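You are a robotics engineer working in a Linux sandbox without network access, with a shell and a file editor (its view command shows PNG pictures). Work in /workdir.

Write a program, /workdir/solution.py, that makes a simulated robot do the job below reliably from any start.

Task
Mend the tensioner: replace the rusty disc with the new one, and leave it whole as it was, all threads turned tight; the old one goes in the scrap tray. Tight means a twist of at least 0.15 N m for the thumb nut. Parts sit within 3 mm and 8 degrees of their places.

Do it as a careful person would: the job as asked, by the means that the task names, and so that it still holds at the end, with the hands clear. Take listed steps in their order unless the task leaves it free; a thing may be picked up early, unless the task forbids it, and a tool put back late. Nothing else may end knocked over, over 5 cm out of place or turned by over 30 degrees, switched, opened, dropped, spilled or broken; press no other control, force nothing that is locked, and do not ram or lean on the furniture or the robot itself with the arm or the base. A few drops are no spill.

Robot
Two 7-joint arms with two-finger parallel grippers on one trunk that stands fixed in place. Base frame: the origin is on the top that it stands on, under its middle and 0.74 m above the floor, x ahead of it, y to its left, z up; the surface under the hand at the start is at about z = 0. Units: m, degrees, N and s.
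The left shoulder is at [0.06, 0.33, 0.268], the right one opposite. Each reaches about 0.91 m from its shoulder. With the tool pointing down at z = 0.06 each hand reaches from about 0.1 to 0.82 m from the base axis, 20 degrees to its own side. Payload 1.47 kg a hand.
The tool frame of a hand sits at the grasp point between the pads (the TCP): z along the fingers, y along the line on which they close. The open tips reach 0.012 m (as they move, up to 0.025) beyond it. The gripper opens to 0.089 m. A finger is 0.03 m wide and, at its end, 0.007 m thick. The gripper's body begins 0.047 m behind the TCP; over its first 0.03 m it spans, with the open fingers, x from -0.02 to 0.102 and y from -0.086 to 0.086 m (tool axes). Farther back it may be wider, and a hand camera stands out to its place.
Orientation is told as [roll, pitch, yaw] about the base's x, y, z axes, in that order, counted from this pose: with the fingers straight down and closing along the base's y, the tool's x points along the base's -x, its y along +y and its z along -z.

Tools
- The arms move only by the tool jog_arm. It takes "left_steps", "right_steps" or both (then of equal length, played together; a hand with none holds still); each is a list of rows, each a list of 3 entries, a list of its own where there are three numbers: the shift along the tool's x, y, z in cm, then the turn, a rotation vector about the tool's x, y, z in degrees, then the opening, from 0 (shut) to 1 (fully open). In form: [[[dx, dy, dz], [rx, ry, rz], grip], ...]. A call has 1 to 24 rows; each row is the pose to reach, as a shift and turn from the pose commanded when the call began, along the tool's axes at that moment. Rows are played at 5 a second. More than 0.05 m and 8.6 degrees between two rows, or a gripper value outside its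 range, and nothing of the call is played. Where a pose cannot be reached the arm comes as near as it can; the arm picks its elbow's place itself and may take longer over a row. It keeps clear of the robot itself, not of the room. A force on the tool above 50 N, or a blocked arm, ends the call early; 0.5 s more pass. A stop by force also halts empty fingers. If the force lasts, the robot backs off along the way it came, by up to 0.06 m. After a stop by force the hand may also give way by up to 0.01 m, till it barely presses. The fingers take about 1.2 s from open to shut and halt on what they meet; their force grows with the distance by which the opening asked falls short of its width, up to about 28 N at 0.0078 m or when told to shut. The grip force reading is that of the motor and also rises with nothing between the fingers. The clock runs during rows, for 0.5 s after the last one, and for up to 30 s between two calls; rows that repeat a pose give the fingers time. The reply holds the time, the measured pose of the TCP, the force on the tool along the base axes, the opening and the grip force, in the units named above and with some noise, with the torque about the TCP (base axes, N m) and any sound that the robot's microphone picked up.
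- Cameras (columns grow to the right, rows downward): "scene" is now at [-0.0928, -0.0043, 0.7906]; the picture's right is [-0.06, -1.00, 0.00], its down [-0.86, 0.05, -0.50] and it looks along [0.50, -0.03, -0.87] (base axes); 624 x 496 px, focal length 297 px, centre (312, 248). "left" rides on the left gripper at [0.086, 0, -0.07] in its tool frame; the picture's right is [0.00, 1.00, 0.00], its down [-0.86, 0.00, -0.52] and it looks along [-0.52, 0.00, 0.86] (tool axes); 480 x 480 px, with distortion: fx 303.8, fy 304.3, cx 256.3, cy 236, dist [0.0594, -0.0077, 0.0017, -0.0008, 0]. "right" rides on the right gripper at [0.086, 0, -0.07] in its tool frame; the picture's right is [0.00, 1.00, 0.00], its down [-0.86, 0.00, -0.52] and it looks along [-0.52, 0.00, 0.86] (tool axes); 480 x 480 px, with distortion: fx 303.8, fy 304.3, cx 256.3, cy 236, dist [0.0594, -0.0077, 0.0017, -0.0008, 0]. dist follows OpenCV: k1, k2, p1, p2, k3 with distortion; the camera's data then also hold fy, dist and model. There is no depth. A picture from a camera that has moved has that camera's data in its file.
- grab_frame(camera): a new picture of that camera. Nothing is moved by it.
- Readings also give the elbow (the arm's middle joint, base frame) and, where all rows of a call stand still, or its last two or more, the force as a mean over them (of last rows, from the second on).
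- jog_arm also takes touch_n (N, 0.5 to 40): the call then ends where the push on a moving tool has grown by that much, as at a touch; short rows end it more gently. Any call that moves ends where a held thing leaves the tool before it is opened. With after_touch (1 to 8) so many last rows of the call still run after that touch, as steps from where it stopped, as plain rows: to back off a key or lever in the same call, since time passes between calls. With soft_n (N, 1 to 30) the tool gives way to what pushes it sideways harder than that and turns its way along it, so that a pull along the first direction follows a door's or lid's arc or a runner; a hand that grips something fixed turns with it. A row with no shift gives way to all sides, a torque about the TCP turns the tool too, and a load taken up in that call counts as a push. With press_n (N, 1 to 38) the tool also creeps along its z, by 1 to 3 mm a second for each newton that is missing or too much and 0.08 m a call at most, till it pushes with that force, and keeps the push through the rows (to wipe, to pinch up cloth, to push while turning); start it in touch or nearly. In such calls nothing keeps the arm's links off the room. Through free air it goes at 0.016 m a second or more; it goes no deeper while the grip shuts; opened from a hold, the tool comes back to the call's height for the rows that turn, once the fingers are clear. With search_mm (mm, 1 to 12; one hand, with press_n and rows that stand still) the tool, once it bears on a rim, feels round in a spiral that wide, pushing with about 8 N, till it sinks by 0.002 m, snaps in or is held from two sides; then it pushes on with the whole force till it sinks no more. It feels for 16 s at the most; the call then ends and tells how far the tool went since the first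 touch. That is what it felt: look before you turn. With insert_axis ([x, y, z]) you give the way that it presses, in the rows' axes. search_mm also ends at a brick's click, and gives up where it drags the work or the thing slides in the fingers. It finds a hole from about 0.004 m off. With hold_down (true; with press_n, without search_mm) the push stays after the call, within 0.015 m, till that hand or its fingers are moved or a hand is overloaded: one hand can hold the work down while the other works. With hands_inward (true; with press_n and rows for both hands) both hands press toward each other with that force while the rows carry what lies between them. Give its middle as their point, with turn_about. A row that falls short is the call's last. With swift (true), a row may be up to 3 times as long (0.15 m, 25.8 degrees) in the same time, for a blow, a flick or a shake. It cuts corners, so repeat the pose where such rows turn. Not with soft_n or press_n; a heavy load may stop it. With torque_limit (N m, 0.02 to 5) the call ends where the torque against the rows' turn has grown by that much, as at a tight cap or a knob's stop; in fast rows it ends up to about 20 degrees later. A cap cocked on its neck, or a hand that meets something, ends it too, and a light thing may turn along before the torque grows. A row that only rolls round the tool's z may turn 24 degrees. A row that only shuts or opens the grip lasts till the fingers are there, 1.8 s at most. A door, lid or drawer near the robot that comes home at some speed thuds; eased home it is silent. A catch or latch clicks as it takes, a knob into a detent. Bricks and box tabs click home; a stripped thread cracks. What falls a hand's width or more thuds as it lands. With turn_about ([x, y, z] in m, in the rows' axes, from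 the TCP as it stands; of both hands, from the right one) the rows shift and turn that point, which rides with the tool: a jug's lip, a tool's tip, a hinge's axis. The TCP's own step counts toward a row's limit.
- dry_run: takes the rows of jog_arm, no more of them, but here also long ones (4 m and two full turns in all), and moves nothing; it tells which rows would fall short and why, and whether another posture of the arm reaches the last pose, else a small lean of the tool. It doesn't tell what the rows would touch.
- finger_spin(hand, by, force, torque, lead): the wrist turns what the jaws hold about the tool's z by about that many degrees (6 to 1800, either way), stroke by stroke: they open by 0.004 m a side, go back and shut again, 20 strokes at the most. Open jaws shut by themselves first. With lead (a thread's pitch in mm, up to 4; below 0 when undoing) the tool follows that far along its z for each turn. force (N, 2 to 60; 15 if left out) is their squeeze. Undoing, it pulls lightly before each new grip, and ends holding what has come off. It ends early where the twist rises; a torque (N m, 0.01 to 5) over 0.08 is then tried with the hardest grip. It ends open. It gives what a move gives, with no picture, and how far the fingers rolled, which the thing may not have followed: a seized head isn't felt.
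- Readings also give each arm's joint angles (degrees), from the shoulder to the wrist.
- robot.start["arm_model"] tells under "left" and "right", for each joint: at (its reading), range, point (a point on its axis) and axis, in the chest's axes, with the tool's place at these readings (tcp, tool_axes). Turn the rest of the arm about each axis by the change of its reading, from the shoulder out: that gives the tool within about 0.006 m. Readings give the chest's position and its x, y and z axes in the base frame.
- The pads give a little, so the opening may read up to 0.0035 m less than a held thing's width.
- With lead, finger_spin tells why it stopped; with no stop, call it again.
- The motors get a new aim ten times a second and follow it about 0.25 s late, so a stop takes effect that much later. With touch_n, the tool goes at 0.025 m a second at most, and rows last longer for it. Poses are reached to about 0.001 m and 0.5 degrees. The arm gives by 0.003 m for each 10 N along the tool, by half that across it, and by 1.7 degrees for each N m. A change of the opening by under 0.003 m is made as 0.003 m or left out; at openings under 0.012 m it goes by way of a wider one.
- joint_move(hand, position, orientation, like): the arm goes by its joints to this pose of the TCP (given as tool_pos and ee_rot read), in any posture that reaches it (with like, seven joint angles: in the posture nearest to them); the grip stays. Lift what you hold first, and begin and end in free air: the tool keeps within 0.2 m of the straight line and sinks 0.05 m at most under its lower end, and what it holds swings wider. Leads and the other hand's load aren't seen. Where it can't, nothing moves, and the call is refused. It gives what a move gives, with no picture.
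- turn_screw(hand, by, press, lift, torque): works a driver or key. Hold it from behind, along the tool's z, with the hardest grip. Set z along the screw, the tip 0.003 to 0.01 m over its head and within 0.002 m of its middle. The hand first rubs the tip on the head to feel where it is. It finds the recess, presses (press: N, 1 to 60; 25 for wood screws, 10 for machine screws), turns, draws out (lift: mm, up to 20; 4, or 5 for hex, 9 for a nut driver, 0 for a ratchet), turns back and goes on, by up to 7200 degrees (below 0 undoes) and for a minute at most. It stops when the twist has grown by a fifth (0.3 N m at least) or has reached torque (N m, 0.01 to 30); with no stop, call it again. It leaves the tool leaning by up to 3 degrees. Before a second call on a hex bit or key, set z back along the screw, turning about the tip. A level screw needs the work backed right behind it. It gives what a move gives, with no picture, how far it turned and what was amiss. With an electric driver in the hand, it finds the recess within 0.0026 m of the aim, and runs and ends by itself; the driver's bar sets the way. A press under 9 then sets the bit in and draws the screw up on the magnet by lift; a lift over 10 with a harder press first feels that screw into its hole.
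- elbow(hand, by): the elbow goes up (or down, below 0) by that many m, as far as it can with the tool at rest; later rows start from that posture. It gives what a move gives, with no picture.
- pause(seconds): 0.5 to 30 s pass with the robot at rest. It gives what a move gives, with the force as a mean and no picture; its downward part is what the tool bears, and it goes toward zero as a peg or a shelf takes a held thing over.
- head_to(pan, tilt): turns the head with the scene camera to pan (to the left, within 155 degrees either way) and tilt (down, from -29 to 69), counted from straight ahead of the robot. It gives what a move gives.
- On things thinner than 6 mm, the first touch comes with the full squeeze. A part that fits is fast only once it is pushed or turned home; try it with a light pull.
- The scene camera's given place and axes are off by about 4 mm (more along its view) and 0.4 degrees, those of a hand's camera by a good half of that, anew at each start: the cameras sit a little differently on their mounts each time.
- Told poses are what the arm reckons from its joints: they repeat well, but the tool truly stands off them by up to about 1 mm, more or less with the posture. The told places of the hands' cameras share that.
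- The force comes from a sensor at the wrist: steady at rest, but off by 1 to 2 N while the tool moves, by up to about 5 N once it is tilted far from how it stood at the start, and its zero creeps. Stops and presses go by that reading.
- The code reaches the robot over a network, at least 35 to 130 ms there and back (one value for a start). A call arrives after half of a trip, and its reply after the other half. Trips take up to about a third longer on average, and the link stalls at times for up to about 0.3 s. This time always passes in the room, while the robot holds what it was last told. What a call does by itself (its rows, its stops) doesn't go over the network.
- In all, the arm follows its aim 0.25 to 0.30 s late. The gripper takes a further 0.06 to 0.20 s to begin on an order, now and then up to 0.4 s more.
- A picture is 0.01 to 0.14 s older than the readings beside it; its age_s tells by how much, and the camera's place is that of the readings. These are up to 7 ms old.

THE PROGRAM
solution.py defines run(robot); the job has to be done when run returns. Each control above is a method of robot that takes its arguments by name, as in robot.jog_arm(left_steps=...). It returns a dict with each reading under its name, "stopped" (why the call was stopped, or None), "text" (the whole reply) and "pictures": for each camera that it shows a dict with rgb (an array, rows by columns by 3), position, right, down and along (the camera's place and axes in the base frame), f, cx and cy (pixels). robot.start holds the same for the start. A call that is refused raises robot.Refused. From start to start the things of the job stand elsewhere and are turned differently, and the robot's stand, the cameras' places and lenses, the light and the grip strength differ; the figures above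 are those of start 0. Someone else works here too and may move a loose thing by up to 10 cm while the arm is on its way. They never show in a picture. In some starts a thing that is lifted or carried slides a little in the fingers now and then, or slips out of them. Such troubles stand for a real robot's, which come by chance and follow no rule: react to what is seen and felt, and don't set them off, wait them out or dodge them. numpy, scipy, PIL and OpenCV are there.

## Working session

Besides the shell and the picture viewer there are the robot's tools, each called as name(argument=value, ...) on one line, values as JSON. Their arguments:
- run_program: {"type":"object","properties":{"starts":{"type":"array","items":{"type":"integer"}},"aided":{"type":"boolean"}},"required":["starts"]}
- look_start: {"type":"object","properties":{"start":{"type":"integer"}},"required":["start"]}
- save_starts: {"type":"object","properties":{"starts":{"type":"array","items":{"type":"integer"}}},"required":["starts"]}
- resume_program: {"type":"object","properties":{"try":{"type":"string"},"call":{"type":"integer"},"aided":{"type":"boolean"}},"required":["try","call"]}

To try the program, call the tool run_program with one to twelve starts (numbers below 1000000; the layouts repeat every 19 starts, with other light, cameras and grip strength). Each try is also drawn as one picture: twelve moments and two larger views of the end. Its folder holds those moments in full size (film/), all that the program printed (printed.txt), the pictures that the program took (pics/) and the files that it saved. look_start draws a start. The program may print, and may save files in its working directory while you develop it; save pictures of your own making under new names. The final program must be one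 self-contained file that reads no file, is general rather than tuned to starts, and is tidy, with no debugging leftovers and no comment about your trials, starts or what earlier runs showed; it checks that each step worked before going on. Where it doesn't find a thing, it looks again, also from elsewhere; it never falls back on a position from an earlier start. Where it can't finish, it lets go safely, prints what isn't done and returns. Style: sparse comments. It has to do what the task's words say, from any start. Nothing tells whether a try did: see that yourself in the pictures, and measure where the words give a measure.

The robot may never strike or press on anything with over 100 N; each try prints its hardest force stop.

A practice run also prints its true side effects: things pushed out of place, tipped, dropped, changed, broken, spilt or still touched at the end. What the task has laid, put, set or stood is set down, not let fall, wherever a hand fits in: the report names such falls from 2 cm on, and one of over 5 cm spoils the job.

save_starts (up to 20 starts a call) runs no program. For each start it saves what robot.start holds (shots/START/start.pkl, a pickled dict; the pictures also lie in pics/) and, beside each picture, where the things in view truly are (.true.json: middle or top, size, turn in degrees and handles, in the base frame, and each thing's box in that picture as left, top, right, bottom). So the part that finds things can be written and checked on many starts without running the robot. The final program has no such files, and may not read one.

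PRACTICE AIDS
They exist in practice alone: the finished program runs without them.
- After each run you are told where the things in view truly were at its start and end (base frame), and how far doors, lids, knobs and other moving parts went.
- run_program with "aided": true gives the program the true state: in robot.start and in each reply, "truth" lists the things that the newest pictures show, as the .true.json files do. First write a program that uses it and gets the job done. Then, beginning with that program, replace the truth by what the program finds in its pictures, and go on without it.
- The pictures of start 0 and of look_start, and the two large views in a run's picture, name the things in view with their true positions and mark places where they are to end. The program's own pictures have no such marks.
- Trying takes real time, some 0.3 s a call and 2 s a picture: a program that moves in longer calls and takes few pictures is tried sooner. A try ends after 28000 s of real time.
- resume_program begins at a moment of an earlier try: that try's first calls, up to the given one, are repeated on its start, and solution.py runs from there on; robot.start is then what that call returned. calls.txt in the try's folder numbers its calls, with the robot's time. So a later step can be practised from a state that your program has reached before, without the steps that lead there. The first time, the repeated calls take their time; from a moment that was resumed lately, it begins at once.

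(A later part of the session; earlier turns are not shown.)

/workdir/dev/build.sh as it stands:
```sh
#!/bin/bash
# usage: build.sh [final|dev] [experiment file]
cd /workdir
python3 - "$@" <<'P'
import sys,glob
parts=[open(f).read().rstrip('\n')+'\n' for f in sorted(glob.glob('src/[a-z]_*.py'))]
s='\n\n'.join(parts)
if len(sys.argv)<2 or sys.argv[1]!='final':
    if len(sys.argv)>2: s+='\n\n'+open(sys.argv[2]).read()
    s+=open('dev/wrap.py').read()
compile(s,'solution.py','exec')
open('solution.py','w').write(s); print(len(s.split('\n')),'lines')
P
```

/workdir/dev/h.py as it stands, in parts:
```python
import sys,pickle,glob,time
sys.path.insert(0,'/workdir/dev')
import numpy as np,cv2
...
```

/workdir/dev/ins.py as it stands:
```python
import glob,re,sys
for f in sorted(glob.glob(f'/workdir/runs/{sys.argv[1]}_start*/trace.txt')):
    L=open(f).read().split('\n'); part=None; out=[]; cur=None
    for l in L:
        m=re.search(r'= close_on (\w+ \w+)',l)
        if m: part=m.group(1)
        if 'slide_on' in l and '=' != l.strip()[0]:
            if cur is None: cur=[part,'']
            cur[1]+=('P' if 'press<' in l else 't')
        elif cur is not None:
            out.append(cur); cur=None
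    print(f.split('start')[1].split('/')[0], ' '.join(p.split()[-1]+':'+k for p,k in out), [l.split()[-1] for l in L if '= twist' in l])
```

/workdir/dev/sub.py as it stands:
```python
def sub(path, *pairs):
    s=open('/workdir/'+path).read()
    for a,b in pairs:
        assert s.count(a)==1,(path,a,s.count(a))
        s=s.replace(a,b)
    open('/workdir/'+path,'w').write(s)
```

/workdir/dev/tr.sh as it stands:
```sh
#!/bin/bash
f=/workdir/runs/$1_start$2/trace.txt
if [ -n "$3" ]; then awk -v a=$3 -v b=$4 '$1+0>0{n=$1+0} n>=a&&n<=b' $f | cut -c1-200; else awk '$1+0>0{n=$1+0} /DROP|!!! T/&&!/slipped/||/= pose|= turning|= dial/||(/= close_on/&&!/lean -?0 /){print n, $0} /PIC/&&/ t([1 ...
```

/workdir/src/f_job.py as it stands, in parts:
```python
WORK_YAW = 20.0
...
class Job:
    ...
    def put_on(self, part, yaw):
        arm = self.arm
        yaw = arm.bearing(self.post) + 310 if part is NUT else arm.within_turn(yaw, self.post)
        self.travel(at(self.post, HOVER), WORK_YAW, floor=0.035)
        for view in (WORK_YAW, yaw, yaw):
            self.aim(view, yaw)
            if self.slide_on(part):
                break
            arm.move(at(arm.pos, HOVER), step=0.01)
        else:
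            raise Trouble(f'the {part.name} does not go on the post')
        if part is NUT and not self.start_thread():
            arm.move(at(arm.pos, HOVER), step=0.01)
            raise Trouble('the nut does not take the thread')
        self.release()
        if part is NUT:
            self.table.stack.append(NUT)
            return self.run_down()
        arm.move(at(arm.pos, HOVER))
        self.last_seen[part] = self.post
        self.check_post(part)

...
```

run_program(starts=[76,80,82,84,86,87,88,89,90,91], aided=true)

```text
start 76: the program ran to its end; ended at 429 s after 256 calls; force stops 0; side effects: none; picture: runs/034_start76/film.png
truly, at the start (base frame, m): tensioner block middle [0.32, 0.036, 0.048], turned -100.0 degrees; new disc middle [0.422, -0.098, 0.019], turned -79.0 degrees; spring cup middle [0.32, 0.036, 0.059], turned -100.0 degrees; number ring middle [0.32, 0.036, 0.082], turned -100.0 degrees; thumb nut middle [0.32, 0.036, 0.093], turned -100.0 degrees; rusty disc middle [0.32, 0.036, 0.053], turned -100.0 degrees; scrap tray top [0.298, -0.133, 0.004], turned -90.0 degrees; parts board middle [0.358, 0.157, 0.013], turned 0.0 degrees; tensioner leaflet middle [0.586, -0.079, 0.133], turned -90.0 degrees; spare disc holder middle [0.422, -0.098, 0.013], turned -79.0 degrees; scrap tray middle [0.298, -0.133, 0.009], turned -90.0 degrees; long frame clamp middle [0.298, 0.312, 0.007], turned -2.0 degrees; short frame clamp middle [0.438, 0.312, 0.007], turned -102.0 degrees
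truly, at the end (base frame, m): tensioner block middle [0.321, 0.036, 0.048], turned -101.0 degrees; new disc middle [0.32, 0.036, 0.052], turned -81.0 degrees; spring cup middle [0.321, 0.036, 0.059], turned -101.0 degrees; tension spring middle [0.32, 0.036, 0.068], turned -100.0 degrees; number ring middle [0.321, 0.035, 0.082], turned -100.0 degrees; thumb nut middle [0.321, 0.036, 0.093], turned 142.0 degrees; rusty disc middle [0.301, -0.135, 0.007], turned -110.0 degrees; scrap tray top [0.298, -0.133, 0.004], turned -90.0 degrees; parts board middle [0.358, 0.157, 0.013], turned 0.0 degrees; spare disc holder middle [0.422, -0.098, 0.013], turned -79.0 degrees; scrap tray middle [0.298, -0.133, 0.009], turned -90.0 degrees; tensioner leaflet middle [0.586, -0.079, 0.133], turned -90.0 degrees; long frame clamp middle [0.298, 0.312, 0.007], turned -2.0 degrees; short frame clamp middle [0.438, 0.312, 0.007], turned -102.0 degrees
END 429.2 True tight True scrapped True

start 80: the program ran to its end; ended at 496 s after 274 calls; force stops 0; side effects: none; picture: runs/034_start80/film.png
truly, at the start (base frame, m): tensioner block middle [0.344, 0.1, 0.048], turned -120.0 degrees; new disc middle [0.404, -0.091, 0.019], turned -56.0 degrees; spring cup middle [0.344, 0.1, 0.059], turned -120.0 degrees; number ring middle [0.344, 0.1, 0.082], turned -120.0 degrees; thumb nut middle [0.344, 0.1, 0.093], turned -120.0 degrees; rusty disc middle [0.344, 0.1, 0.053], turned -120.0 degrees; scrap tray top [0.298, -0.033, 0.004], turned -90.0 degrees; spare disc holder middle [0.404, -0.091, 0.013], turned -56.0 degrees; scrap tray middle [0.298, -0.033, 0.009], turned -90.0 degrees; parts board middle [0.358, 0.257, 0.013], turned 0.0 degrees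; short frame clamp middle [0.438, 0.412, 0.007], turned -102.0 degrees; long frame clamp middle [0.298, 0.412, 0.007], turned -2.0 degrees; tensioner leaflet middle [0.622, 0.14, 0.133], turned -90.0 degrees; patchwork strip middle [0.453, 0.587, 0.027], turned -90.0 degrees; border frame middle [0.313, 0.587, 0.018], turned -90.0 degrees
truly, at the end (base frame, m): tensioner block middle [0.343, 0.1, 0.048], turned -121.0 degrees; new disc middle [0.343, 0.1, 0.052], turned -56.0 degrees; spring cup middle [0.343, 0.1, 0.059], turned -118.0 degrees; tension spring middle [0.343, 0.1, 0.068], turned -118.0 degrees; number ring middle [0.343, 0.1, 0.082], turned -121.0 degrees; thumb nut middle [0.343, 0.1, 0.093], turned -113.0 degrees; rusty disc middle [0.299, -0.033, 0.007], turned -130.0 degrees; scrap tray top [0.298, -0.033, 0.004], turned -90.0 degrees; scrap tray middle [0.298, -0.033, 0.009], turned -90.0 degrees; spare disc holder middle [0.404, -0.091, 0.013], turned -56.0 degrees; tensioner leaflet middle [0.622, 0.14, 0.133], turned -90.0 degrees; parts board middle [0.358, 0.257, 0.013], turned 0.0 degrees
[146] T: Trouble the part slipped from the fingers
END 495.8 True tight True scrapped True

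start 82: the program ran to its end; ended at 473 s after 278 calls; force stops 0; side effects: none; picture: runs/034_start82/film.png
truly, at the start (base frame, m): tensioner block middle [0.303, 0.065, 0.048], turned -112.0 degrees; new disc middle [0.365, -0.103, 0.019], turned -127.0 degrees; spring cup middle [0.303, 0.065, 0.059], turned -112.0 degrees; number ring middle [0.303, 0.065, 0.082], turned -112.0 degrees; thumb nut middle [0.303, 0.065, 0.093], turned -112.0 degrees; rusty disc middle [0.303, 0.065, 0.053], turned -112.0 degrees; scrap tray top [0.248, -0.083, 0.004], turned -90.0 degrees; spare disc holder middle [0.365, -0.103, 0.013], turned -127.0 degrees; tensioner leaflet middle [0.569, -0.027, 0.133], turned -92.0 degrees; scrap tray middle [0.248, -0.083, 0.009], turned -90.0 degrees; parts board middle [0.308, 0.207, 0.013], turned 0.0 degrees; short frame clamp middle [0.388, 0.362, 0.007], turned -102.0 degrees; long frame clamp middle [0.248, 0.362, 0.007], turned -2.0 degrees; patchwork strip middle [0.403, 0.537, 0.027], turned -90.0 degrees; border frame middle [0.263, 0.537, 0.018], turned -90.0 degrees
truly, at the end (base frame, m): tensioner block middle [0.303, 0.065, 0.048], turned -112.0 degrees; new disc middle [0.303, 0.065, 0.052], turned -127.0 degrees; spring cup middle [0.303, 0.064, 0.059], turned -114.0 degrees; tension spring middle [0.303, 0.064, 0.068], turned -114.0 degrees; number ring middle [0.303, 0.065, 0.082], turned -113.0 degrees; thumb nut middle [0.303, 0.065, 0.093], turned 147.0 degrees; rusty disc middle [0.248, -0.082, 0.007], turned -123.0 degrees; scrap tray top [0.248, -0.083, 0.004], turned -90.0 degrees; tensioner leaflet middle [0.569, -0.027, 0.133], turned -92.0 degrees; spare disc holder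 middle [0.365, -0.103, 0.013], turned -127.0 degrees; scrap tray middle [0.248, -0.083, 0.009], turned -90.0 degrees; parts board middle [0.308, 0.207, 0.013], turned 0.0 degrees
[193] T: Trouble the part slipped from the fingers
END 473.3 True tight True scrapped True

start 84: the program ran to its end; ended at 415 s after 244 calls; force stops 0; side effects: none; picture: runs/034_start84/film.png
truly, at the start (base frame, m): tensioner block middle [0.315, 0.077, 0.048], turned -125.0 degrees; new disc middle [0.332, -0.051, 0.019], turned -74.0 degrees; spring cup middle [0.315, 0.077, 0.059], turned -125.0 degrees; number ring middle [0.315, 0.077, 0.082], turned -125.0 degrees; thumb nut middle [0.315, 0.077, 0.093], turned -125.0 degrees; rusty disc middle [0.315, 0.077, 0.053], turned -125.0 degrees; scrap tray top [0.198, -0.083, 0.004], turned -90.0 degrees; tensioner leaflet middle [0.519, 0.043, 0.133], turned -88.0 degrees; short frame clamp middle [0.338, 0.362, 0.007], turned -102.0 degrees; spare disc holder middle [0.332, -0.051, 0.013], turned -74.0 degrees; parts board middle [0.258, 0.207, 0.013], turned 0.0 degrees; patchwork strip middle [0.353, 0.537, 0.027], turned -90.0 degrees; long frame clamp middle [0.198, 0.362, 0.007], turned -2.0 degrees; scrap tray middle [0.198, -0.083, 0.009], turned -90.0 degrees
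truly, at the end (base frame, m): tensioner block middle [0.315, 0.077, 0.048], turned -125.0 degrees; number ring middle [0.315, 0.076, 0.082], turned -125.0 degrees; thumb nut middle [0.315, 0.077, 0.093], turned -98.0 degrees; rusty disc middle [0.198, -0.082, 0.007], turned -134.0 degrees; scrap tray top [0.198, -0.083, 0.004], turned -90.0 degrees; tensioner leaflet middle [0.519, 0.043, 0.133], turned -88.0 degrees; spare disc holder middle [0.332, -0.051, 0.013], turned -74.0 degrees; scrap tray middle [0.198, -0.083, 0.009], turned -90.0 degrees; parts board middle [0.258, 0.207, 0.013], turned 0.0 degrees
END 414.5 True tight True scrapped True

start 86: the program ran to its end; ended at 434 s after 266 calls; force stops 1, the hardest at 50 N; side effects: none; picture: runs/034_start86/film.png
truly, at the start (base frame, m): tensioner block middle [0.298, 0.053, 0.048], turned -64.0 degrees; new disc middle [0.369, -0.137, 0.019], turned -61.0 degrees; spring cup middle [0.298, 0.053, 0.059], turned -64.0 degrees; number ring middle [0.298, 0.053, 0.082], turned -64.0 degrees; thumb nut middle [0.298, 0.053, 0.093], turned -64.0 degrees; rusty disc middle [0.298, 0.053, 0.053], turned -64.0 degrees; scrap tray top [0.248, -0.083, 0.004], turned -90.0 degrees; tensioner leaflet middle [0.532, 0.076, 0.133], turned -90.0 degrees; parts board middle [0.308, 0.207, 0.013], turned 0.0 degrees; short frame clamp middle [0.388, 0.362, 0.007], turned -102.0 degrees; spare disc holder middle [0.369, -0.137, 0.013], turned -61.0 degrees; scrap tray middle [0.248, -0.083, 0.009], turned -90.0 degrees; long frame clamp middle [0.248, 0.362, 0.007], turned -2.0 degrees; patchwork strip middle [0.403, 0.537, 0.027], turned -90.0 degrees
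truly, at the end (base frame, m): tensioner block middle [0.298, 0.053, 0.048], turned -64.0 degrees; new disc middle [0.298, 0.053, 0.052], turned -31.0 degrees; spring cup middle [0.298, 0.054, 0.059], turned -62.0 degrees; tension spring middle [0.297, 0.054, 0.068], turned -62.0 degrees; number ring middle [0.298, 0.053, 0.082], turned -68.0 degrees; thumb nut middle [0.298, 0.053, 0.093], turned -172.0 degrees; rusty disc middle [0.245, -0.08, 0.007], turned -71.0 degrees; scrap tray top [0.248, -0.083, 0.004], turned -90.0 degrees; tensioner leaflet middle [0.532, 0.076, 0.133], turned -90.0 degrees; scrap tray middle [0.248, -0.083, 0.009], turned -90.0 degrees; spare disc holder middle [0.369, -0.137, 0.013], turned -61.0 degrees; parts board middle [0.308, 0.207, 0.013], turned 0.0 degrees
[102] T: Trouble the spring cup does not lift
END 434.1 True tight True scrapped True

start 87: the program ran to its end; ended at 436 s after 257 calls; force stops 0; side effects: none; picture: runs/034_start87/film.png
truly, at the start (base frame, m): tensioner block middle [0.264, 0.07, 0.048], turned -59.0 degrees; new disc middle [0.325, -0.084, 0.019], turned -100.0 degrees; number ring middle [0.264, 0.07, 0.082], turned -59.0 degrees; thumb nut middle [0.264, 0.07, 0.093], turned -59.0 degrees; scrap tray top [0.198, -0.083, 0.004], turned -90.0 degrees; tensioner leaflet middle [0.513, 0.095, 0.133], turned -88.0 degrees; spare disc holder middle [0.325, -0.084, 0.013], turned -100.0 degrees; short frame clamp middle [0.338, 0.362, 0.007], turned -102.0 degrees; parts board middle [0.258, 0.207, 0.013], turned 0.0 degrees; scrap tray middle [0.198, -0.083, 0.009], turned -90.0 degrees; long frame clamp middle [0.198, 0.362, 0.007], turned -2.0 degrees; patchwork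 strip middle [0.353, 0.537, 0.027], turned -90.0 degrees
truly, at the end (base frame, m): tensioner block middle [0.264, 0.07, 0.048], turned -59.0 degrees; new disc middle [0.264, 0.069, 0.052], turned -100.0 degrees; spring cup middle [0.264, 0.069, 0.059], turned -58.0 degrees; tension spring middle [0.264, 0.069, 0.068], turned -58.0 degrees; number ring middle [0.264, 0.069, 0.082], turned -58.0 degrees; thumb nut middle [0.264, 0.07, 0.093], turned -175.0 degrees; rusty disc middle [0.196, -0.085, 0.007], turned -68.0 degrees; scrap tray top [0.198, -0.083, 0.004], turned -90.0 degrees; tensioner leaflet middle [0.513, 0.095, 0.133], turned -88.0 degrees; spare disc holder middle [0.325, -0.084, 0.013], turned -100.0 degrees; scrap tray middle [0.198, -0.083, 0.009], turned -90.0 degrees; parts board middle [0.258, 0.207, 0.013], turned 0.0 degrees
END 435.6 True tight True scrapped True

start 88: the program ran to its end; ended at 422 s after 248 calls; force stops 0; side effects: none; picture: runs/034_start88/film.png
truly, at the start (base frame, m): tensioner block middle [0.302, 0.101, 0.048], turned -95.0 degrees; new disc middle [0.303, -0.096, 0.019], turned -115.0 degrees; spring cup middle [0.302, 0.101, 0.059], turned -95.0 degrees; number ring middle [0.302, 0.101, 0.082], turned -95.0 degrees; thumb nut middle [0.302, 0.101, 0.093], turned -95.0 degrees; rusty disc middle [0.302, 0.101, 0.053], turned -95.0 degrees; scrap tray top [0.198, -0.033, 0.004], turned -90.0 degrees; tensioner leaflet middle [0.493, 0.023, 0.133], turned -89.0 degrees; spare disc holder middle [0.303, -0.096, 0.013], turned -115.0 degrees; parts board middle [0.258, 0.257, 0.013], turned 0.0 degrees; short frame clamp middle [0.338, 0.412, 0.007], turned -102.0 degrees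; scrap tray middle [0.198, -0.033, 0.009], turned -90.0 degrees; long frame clamp middle [0.198, 0.412, 0.007], turned -2.0 degrees; patchwork strip middle [0.353, 0.587, 0.027], turned -90.0 degrees; border frame middle [0.213, 0.587, 0.018], turned -90.0 degrees
truly, at the end (base frame, m): tensioner block middle [0.302, 0.101, 0.048], turned -96.0 degrees; number ring middle [0.303, 0.102, 0.082], turned -95.0 degrees; thumb nut middle [0.302, 0.101, 0.093], turned 168.0 degrees; rusty disc middle [0.197, -0.036, 0.007], turned -104.0 degrees; scrap tray top [0.198, -0.033, 0.004], turned -90.0 degrees; tensioner leaflet middle [0.493, 0.023, 0.133], turned -89.0 degrees; spare disc holder middle [0.303, -0.096, 0.013], turned -115.0 degrees; scrap tray middle [0.198, -0.033, 0.009], turned -90.0 degrees; parts board middle [0.258, 0.257, 0.013], turned 0.0 degrees
END 422.2 True tight True scrapped True

start 89: the program ran to its end; ended at 438 s after 253 calls; force stops 0; side effects: none; picture: runs/034_start89/film.png
truly, at the start (base frame, m): tensioner block middle [0.222, 0.125, 0.048], turned -148.0 degrees; new disc middle [0.33, -0.054, 0.019], turned -102.0 degrees; number ring middle [0.222, 0.125, 0.082], turned -148.0 degrees; thumb nut middle [0.222, 0.125, 0.093], turned -148.0 degrees; scrap tray top [0.198, -0.033, 0.004], turned -90.0 degrees; patchwork strip middle [0.353, 0.587, 0.027], turned -90.0 degrees; short frame clamp middle [0.338, 0.412, 0.007], turned -102.0 degrees; tensioner leaflet middle [0.501, 0.181, 0.133], turned -92.0 degrees; spare disc holder middle [0.33, -0.054, 0.013], turned -102.0 degrees; parts board middle [0.258, 0.257, 0.013], turned 0.0 degrees; scrap tray middle [0.198, -0.033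, 0.009], turned -90.0 degrees
truly, at the end (base frame, m): tensioner block middle [0.222, 0.125, 0.048], turned -149.0 degrees; new disc middle [0.222, 0.125, 0.053], turned -102.0 degrees; spring cup middle [0.221, 0.125, 0.059], turned -148.0 degrees; tension spring middle [0.221, 0.125, 0.068], turned -148.0 degrees; number ring middle [0.222, 0.125, 0.082], turned -148.0 degrees; thumb nut middle [0.222, 0.125, 0.093], turned 110.0 degrees; rusty disc middle [0.2, -0.036, 0.007], turned -158.0 degrees; scrap tray top [0.198, -0.033, 0.004], turned -90.0 degrees; spare disc holder middle [0.33, -0.054, 0.013], turned -102.0 degrees; tensioner leaflet middle [0.501, 0.181, 0.133], turned -92.0 degrees; scrap tray middle [0.198, -0.033, 0.009], turned -90.0 degrees; parts board middle [0.258, 0.257, 0.013], turned 0.0 degrees
END 437.6 True tight True scrapped True

start 90: the program ran to its end; ended at 429 s after 259 calls; force stops 0; side effects: none; picture: runs/034_start90/film.png
truly, at the start (base frame, m): tensioner block middle [0.374, 0.084, 0.048], turned -125.0 degrees; new disc middle [0.346, -0.149, 0.019], turned -97.0 degrees; spring cup middle [0.373, 0.084, 0.059], turned -125.0 degrees; number ring middle [0.373, 0.084, 0.082], turned -125.0 degrees; thumb nut middle [0.374, 0.084, 0.093], turned -125.0 degrees; rusty disc middle [0.373, 0.084, 0.053], turned -125.0 degrees; scrap tray top [0.248, -0.083, 0.004], turned -90.0 degrees; parts board middle [0.308, 0.207, 0.013], turned 0.0 degrees; tensioner leaflet middle [0.564, 0.076, 0.133], turned -94.0 degrees; short frame clamp middle [0.388, 0.362, 0.007], turned -102.0 degrees; spare disc holder middle [0.346, -0.149, 0.013], turned -97.0 degrees; scrap tray middle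 [0.248, -0.083, 0.009], turned -90.0 degrees; long frame clamp middle [0.248, 0.362, 0.007], turned -2.0 degrees; patchwork strip middle [0.403, 0.537, 0.027], turned -90.0 degrees; border frame middle [0.263, 0.537, 0.018], turned -90.0 degrees
truly, at the end (base frame, m): tensioner block middle [0.373, 0.084, 0.048], turned -125.0 degrees; number ring middle [0.373, 0.084, 0.082], turned -125.0 degrees; thumb nut middle [0.373, 0.084, 0.093], turned 147.0 degrees; rusty disc middle [0.247, -0.088, 0.007], turned -134.0 degrees; scrap tray top [0.248, -0.083, 0.004], turned -90.0 degrees; tensioner leaflet middle [0.564, 0.076, 0.133], turned -94.0 degrees; scrap tray middle [0.248, -0.083, 0.009], turned -90.0 degrees; spare disc holder middle [0.346, -0.149, 0.013], turned -97.0 degrees; parts board middle [0.308, 0.207, 0.013], turned 0.0 degrees
END 429.4 True tight True scrapped True

start 91: the program ran to its end; ended at 482 s after 285 calls; force stops 0; side effects: none; picture: runs/034_start91/film.png
truly, at the start (base frame, m): tensioner block middle [0.313, 0.125, 0.048], turned -112.0 degrees; new disc middle [0.415, -0.009, 0.019], turned -61.0 degrees; spring cup middle [0.313, 0.125, 0.059], turned -112.0 degrees; number ring middle [0.313, 0.125, 0.082], turned -112.0 degrees; thumb nut middle [0.313, 0.125, 0.093], turned -112.0 degrees; rusty disc middle [0.313, 0.125, 0.053], turned -112.0 degrees; scrap tray top [0.298, -0.033, 0.004], turned -90.0 degrees; tensioner leaflet middle [0.599, 0.143, 0.133], turned -88.0 degrees; spare disc holder middle [0.415, -0.009, 0.013], turned -61.0 degrees; parts board middle [0.358, 0.257, 0.013], turned 0.0 degrees; long frame clamp middle [0.298, 0.412, 0.007], turned -2.0 degrees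; short frame clamp middle [0.438, 0.412, 0.007], turned -102.0 degrees; scrap tray middle [0.298, -0.033, 0.009], turned -90.0 degrees; border frame middle [0.313, 0.587, 0.018], turned -90.0 degrees; patchwork strip middle [0.453, 0.587, 0.027], turned -90.0 degrees
truly, at the end (base frame, m): tensioner block middle [0.313, 0.125, 0.048], turned -112.0 degrees; new disc middle [0.314, 0.125, 0.052], turned -57.0 degrees; spring cup middle [0.313, 0.126, 0.059], turned -115.0 degrees; tension spring middle [0.314, 0.124, 0.068], turned -116.0 degrees; number ring middle [0.312, 0.126, 0.082], turned -113.0 degrees; thumb nut middle [0.313, 0.125, 0.093], turned 158.0 degrees; rusty disc middle [0.301, -0.034, 0.007], turned -123.0 degrees; scrap tray top [0.298, -0.033, 0.004], turned -90.0 degrees; scrap tray middle [0.298, -0.033, 0.009], turned -90.0 degrees; spare disc holder middle [0.415, -0.009, 0.013], turned -61.0 degrees; tensioner leaflet middle [0.599, 0.143, 0.133], turned -88.0 degrees; parts board middle [0.358, 0.257, 0.013], turned 0.0 degrees
[102] T: Trouble the part slipped from the fingers
[199] T: Trouble the part slipped from the fingers
END 481.9 True tight True scrapped True
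```

```bash
cd /workdir && python3 dev/ins.py 034; bash dev/tr.sh 034 86 96 108 | cut -c1-210; for x in "80 144 150" "82 191 196" "91 100 104" "91 197 201"; do set -- $x; echo == $1; bash dev/tr.sh 034 $1 $2 $3 | cut -c1-200 | grep -v "= "; done
```

```text
76 disc:t cup:tt ring:t nut:tt ['0.3']
80 disc:t cup:t ring:t nut:t ['0.24']
82 disc:t cup:t ring:t nut:t ['0.25']
84 disc:t cup:t ring:t nut:t ['0.28']
86 disc:t cup:t ring:t nut:ttP ['0.25']
87 disc:t cup:t ring:t nut:t ['0.29']
88 disc:t cup:t ring:t nut:t ['0.26']
89 disc:t cup:t ring:t nut:t ['0.25']
90 disc:t cup:t ring:t nut:t ['0.25']
91 disc:t cup:t ring:t nut:t ['0.25']
 96 161.4 fingers<take_off<experiment [353.5 -48.2  60. ] [-0.1, 0.0, 20.1] F [0.4, 0.0, 0.0] T -0.01 g 0.0393 q3 18 q7 -101  e[-0.3 -0.1  0. ]
 97 163.8 travel<over_post<on_post [298.8  53.2 135.4] [-0.1, 0.1, 20.1] F [0.4, 0.0, 0.5] T 0.0 g 0.0393 q3 18 q7 -115  e[ 0.2 -0.   0.4]
 98 PIC over_post<on_post 
      = find_post () ([298.7  53. ], 0.9864)
      = on_post (spring cup) (0.055, .)
      = close_on spring cup [298.7  53.1  82.4] yaw 19 lean 0 w 25
 99 167.0 feel<close_on<take [298.3  53.1  84.2] [-0.1, 0.1, 20.1] F [0.3, 0.0, 0.3] T 0.01 g 0.0393 q3 19 q7 -113  e[-0.4 -0.  -0.6]
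100 168.2 feel<close_on<take [298.4  53.3  82.3] [-0.1, 0.1, 20.1] F [0.5, -0.1, 0.2] T 0.01 g 0.0393 q3 19 q7 -113  e[-0.3  0.2 -0.1]
101 169.6 fingers<grip<close_on [298.4  53.3  82.2] [-0.1, 0.1, 20.1] F [0.4, 0.0, 0.1] T 0.0 g 0.0248 q3 19 q7 -113  e[-0.3  0.2 -0.2]
102 170.2 feel<take_off<experiment [298.4  52.1  82.6] [0.0, 0.1, 20.1] F [0.8, -0.1, 0.0] T 0.0 g 0.0248 q3 19 q7 -112 stopped in row 1: the force on the tool passed its limit at 50 N (the readings a
!!! T: Trouble the spring cup does not lift
103 171.4 fingers<regroup<experiment [298.4  52.   82.6] [0.0, 0.1, 20.1] F [0.6, -0.2, 0.1] T 0.0 g 0.0367 q3 19 q7 -112  e[ 0.  -0.1  0. ]
104 172.6 regroup<experiment [298.6  53.1 135.1] [-0.1, 0.1, 20.1] F [0.5, -0.3, -0.1] T -0.01 g 0.0367 q3 18 q7 -115  e[0.2 1.  0.1]
105 173.8 fingers<take_off<experiment [298.6  53.1 135.1] [-0.1, 0.1, 20.1] F [0.6, -0.3, -0.3] T -0.01 g 0.0399 q3 18 q7 -115  e[0.2 1.  0.1]
106 174.8 travel<over_post<on_post [298.6  53.1 135.1] [-0.1, 0.1, 20.1] F [0.5, -0.3, -0.3] T -0.01 g 0.0399 q3 18 q7 -115  e[-0.1 -0.   0.1]
107 PIC over_post<on_post 
      = find_post () ([298.7  53. ], 0.9654)
      = on_post (spring cup) (0.0554, .)
      = close_on spring cup [298.7  53.   82.4] yaw 20 lean 0 w 25
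108 178.0 feel<close_on<take [298.7  53.5  84.3] [0.0, 0.1, 20.1] F [0.2, -0.1, 0.3] T 0.0 g 0.0397 q3 19 q7 -113  e[ 0.   0.5 -0.5]
== 80
144 246.7 fingers<grip<close_on [443.7 163.5  27.3] [0.1, 0.2, 19.8] F [0.3, -0.3, 0.2] T -0.01 g 0.0244 q3 7 q7 -134  e[ 0.2 -0.1 -0.1]
145 PIC pick_up<experiment 
146 248.5 lift<pick_up<experiment [443.8 163.1  48.1] [0.1, 0.1, 19.8] F [0.0, 0.0, 1.1] T -0.01 g 0.0141 q3 8 q7 -134 stopped in row 4: the held thing left the tool; =meas
!!! T: Trouble the part slipped from the fingers
147 249.8 fingers<regroup<experiment [443.8 163.   48.2] [0.0, 0.1, 19.8] F [0.2, -0.1, -0.2] T -0.01 g 0.0374 q3 8 q7 -134  e[ 0.  -0.1  0.1]
148 251.3 regroup<experiment [443.5 163.2 135.4] [0.0, 0.1, 19.8] F [0.1, -0.4, -0.2] T -0.02 g 0.0374 q3 9 q7 -137  e[-0.3  0.1  0.4]
149 253.0 fingers<seek<regroup [443.6 163.2 135.2] [0.0, 0.1, 19.8] F [-0.1, -0.3, -0.2] T -0.01 g 0.0884 q3 9 q7 -137  e[-0.2  0.1  0.2]
150 dry ok every row is in reach
== 82
191 295.8 fingers<grip<close_on [212.1  81.4  27.8] [0.0, 0.1, 19.9] F [0.0, -0.6, 0.6] T 0.0 g 0.0224 q3 30 q7 -109  e[-0.1 -0.1  0.4]
192 PIC pick_up<experiment 
193 297.2 lift<pick_up<experiment [212.1  81.1  48. ] [0.0, 0.1, 19.9] F [-0.1, -0.6, 0.3] T 0.0 g 0.0136 q3 29 q7 -111 stopped in row 4: the held thing left the tool; =meas
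!!! T: Trouble the part slipped from the fingers
194 298.7 fingers<regroup<experiment [212.1  81.1  48. ] [0.0, 0.1, 19.9] F [-0.1, -0.4, 0.2] T 0.0 g 0.0357 q3 29 q7 -111  e[0. 0. 0.]
195 300.1 regroup<experiment [211.6  81.  134.8] [0.0, 0.0, 20.0] F [-0.3, -0.5, 0.6] T 0.0 g 0.0357 q3 24 q7 -113  e[-0.5 -0.1 -0.2]
196 301.7 fingers<seek<regroup [211.7  80.9 134.9] [0.0, 0.0, 20.0] F [-0.2, -0.5, 0.5] T 0.0 g 0.0889 q3 24 q7 -113  e[-0.4 -0.2 -0.1]
== 91
100 178.5 feel<close_on<take [313.2 126.1  82.6] [0.1, 0.0, 20.2] F [0.0, 0.1, 0.3] T 0.0 g 0.0384 q3 10 q7 -123  e[-0.2  0.3  0.2]
101 180.3 fingers<grip<close_on [313.2 126.1  82.5] [0.1, 0.0, 20.2] F [0.0, 0.2, 0.1] T 0.01 g 0.0245 q3 10 q7 -123  e[-0.2  0.3  0.1]
102 182.0 feel<take_off<experiment [313.3 125.6 109.2] [0.0, 0.0, 20.2] F [-0.2, 0.1, -0.1] T -0.01 g 0.0145 q3 9 q7 -124 stopped in row 6: the held thing left the tool; =meas
!!! T: Trouble the part slipped from the fingers
103 183.2 fingers<regroup<experiment [313.5 125.5 109.2] [0.0, -0.1, 20.2] F [0.2, -0.2, 0.1] T 0.0 g 0.0364 q3 9 q7 -124  e[ 0.2 -0.1  0. ]
104 184.2 regroup<experiment [312.9 125.6 135.1] [0.0, -0.1, 20.2] F [0.1, 0.0, -0.2] T 0.0 g 0.0364 q3 9 q7 -124  e[-0.4  0.   0.1]
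== 91
197 311.8 fingers<grip<close_on [216.1  60.4  27.5] [0.1, 0.0, 19.8] F [0.3, -0.1, 0.3] T 0.01 g 0.0224 q3 27 q7 -103  e[-0.4  0.2  0.1]
198 PIC pick_up<experiment 
199 313.3 lift<pick_up<experiment [216.2  60.1  47.4] [0.1, 0.0, 19.8] F [0.0, -0.3, -0.2] T 0.01 g 0.0136 q3 26 q7 -106 stopped in row 4: the held thing left the tool; =meas
!!! T: Trouble the part slipped from the fingers
200 314.5 fingers<regroup<experiment [216.1  60.1  47.3] [0.1, 0.0, 19.8] F [0.1, -0.2, -0.3] T 0.01 g 0.0355 q3 26 q7 -106  e[-0.1  0.  -0.1]
201 315.9 regroup<experiment [215.6  60.5 135. ] [0.0, 0.0, 19.8] F [-0.1, -0.2, -0.1] T 0.01 g 0.0355 q3 22 q7 -110  e[-0.6  0.4  0. ]
```

```bash
cd /workdir && python3 - <<'P'
import sys; sys.path.insert(0,'/workdir/dev')
from sub import sub
sub('src/f_job.py',("for view in (WORK_YAW, yaw, yaw):","for view in (yaw, WORK_YAW, yaw):"))
P
bash dev/build.sh final && cp solution.py dev/fallback_solution.py && bash dev/build.sh dev
```

```text
1502 lines
1590 lines
```

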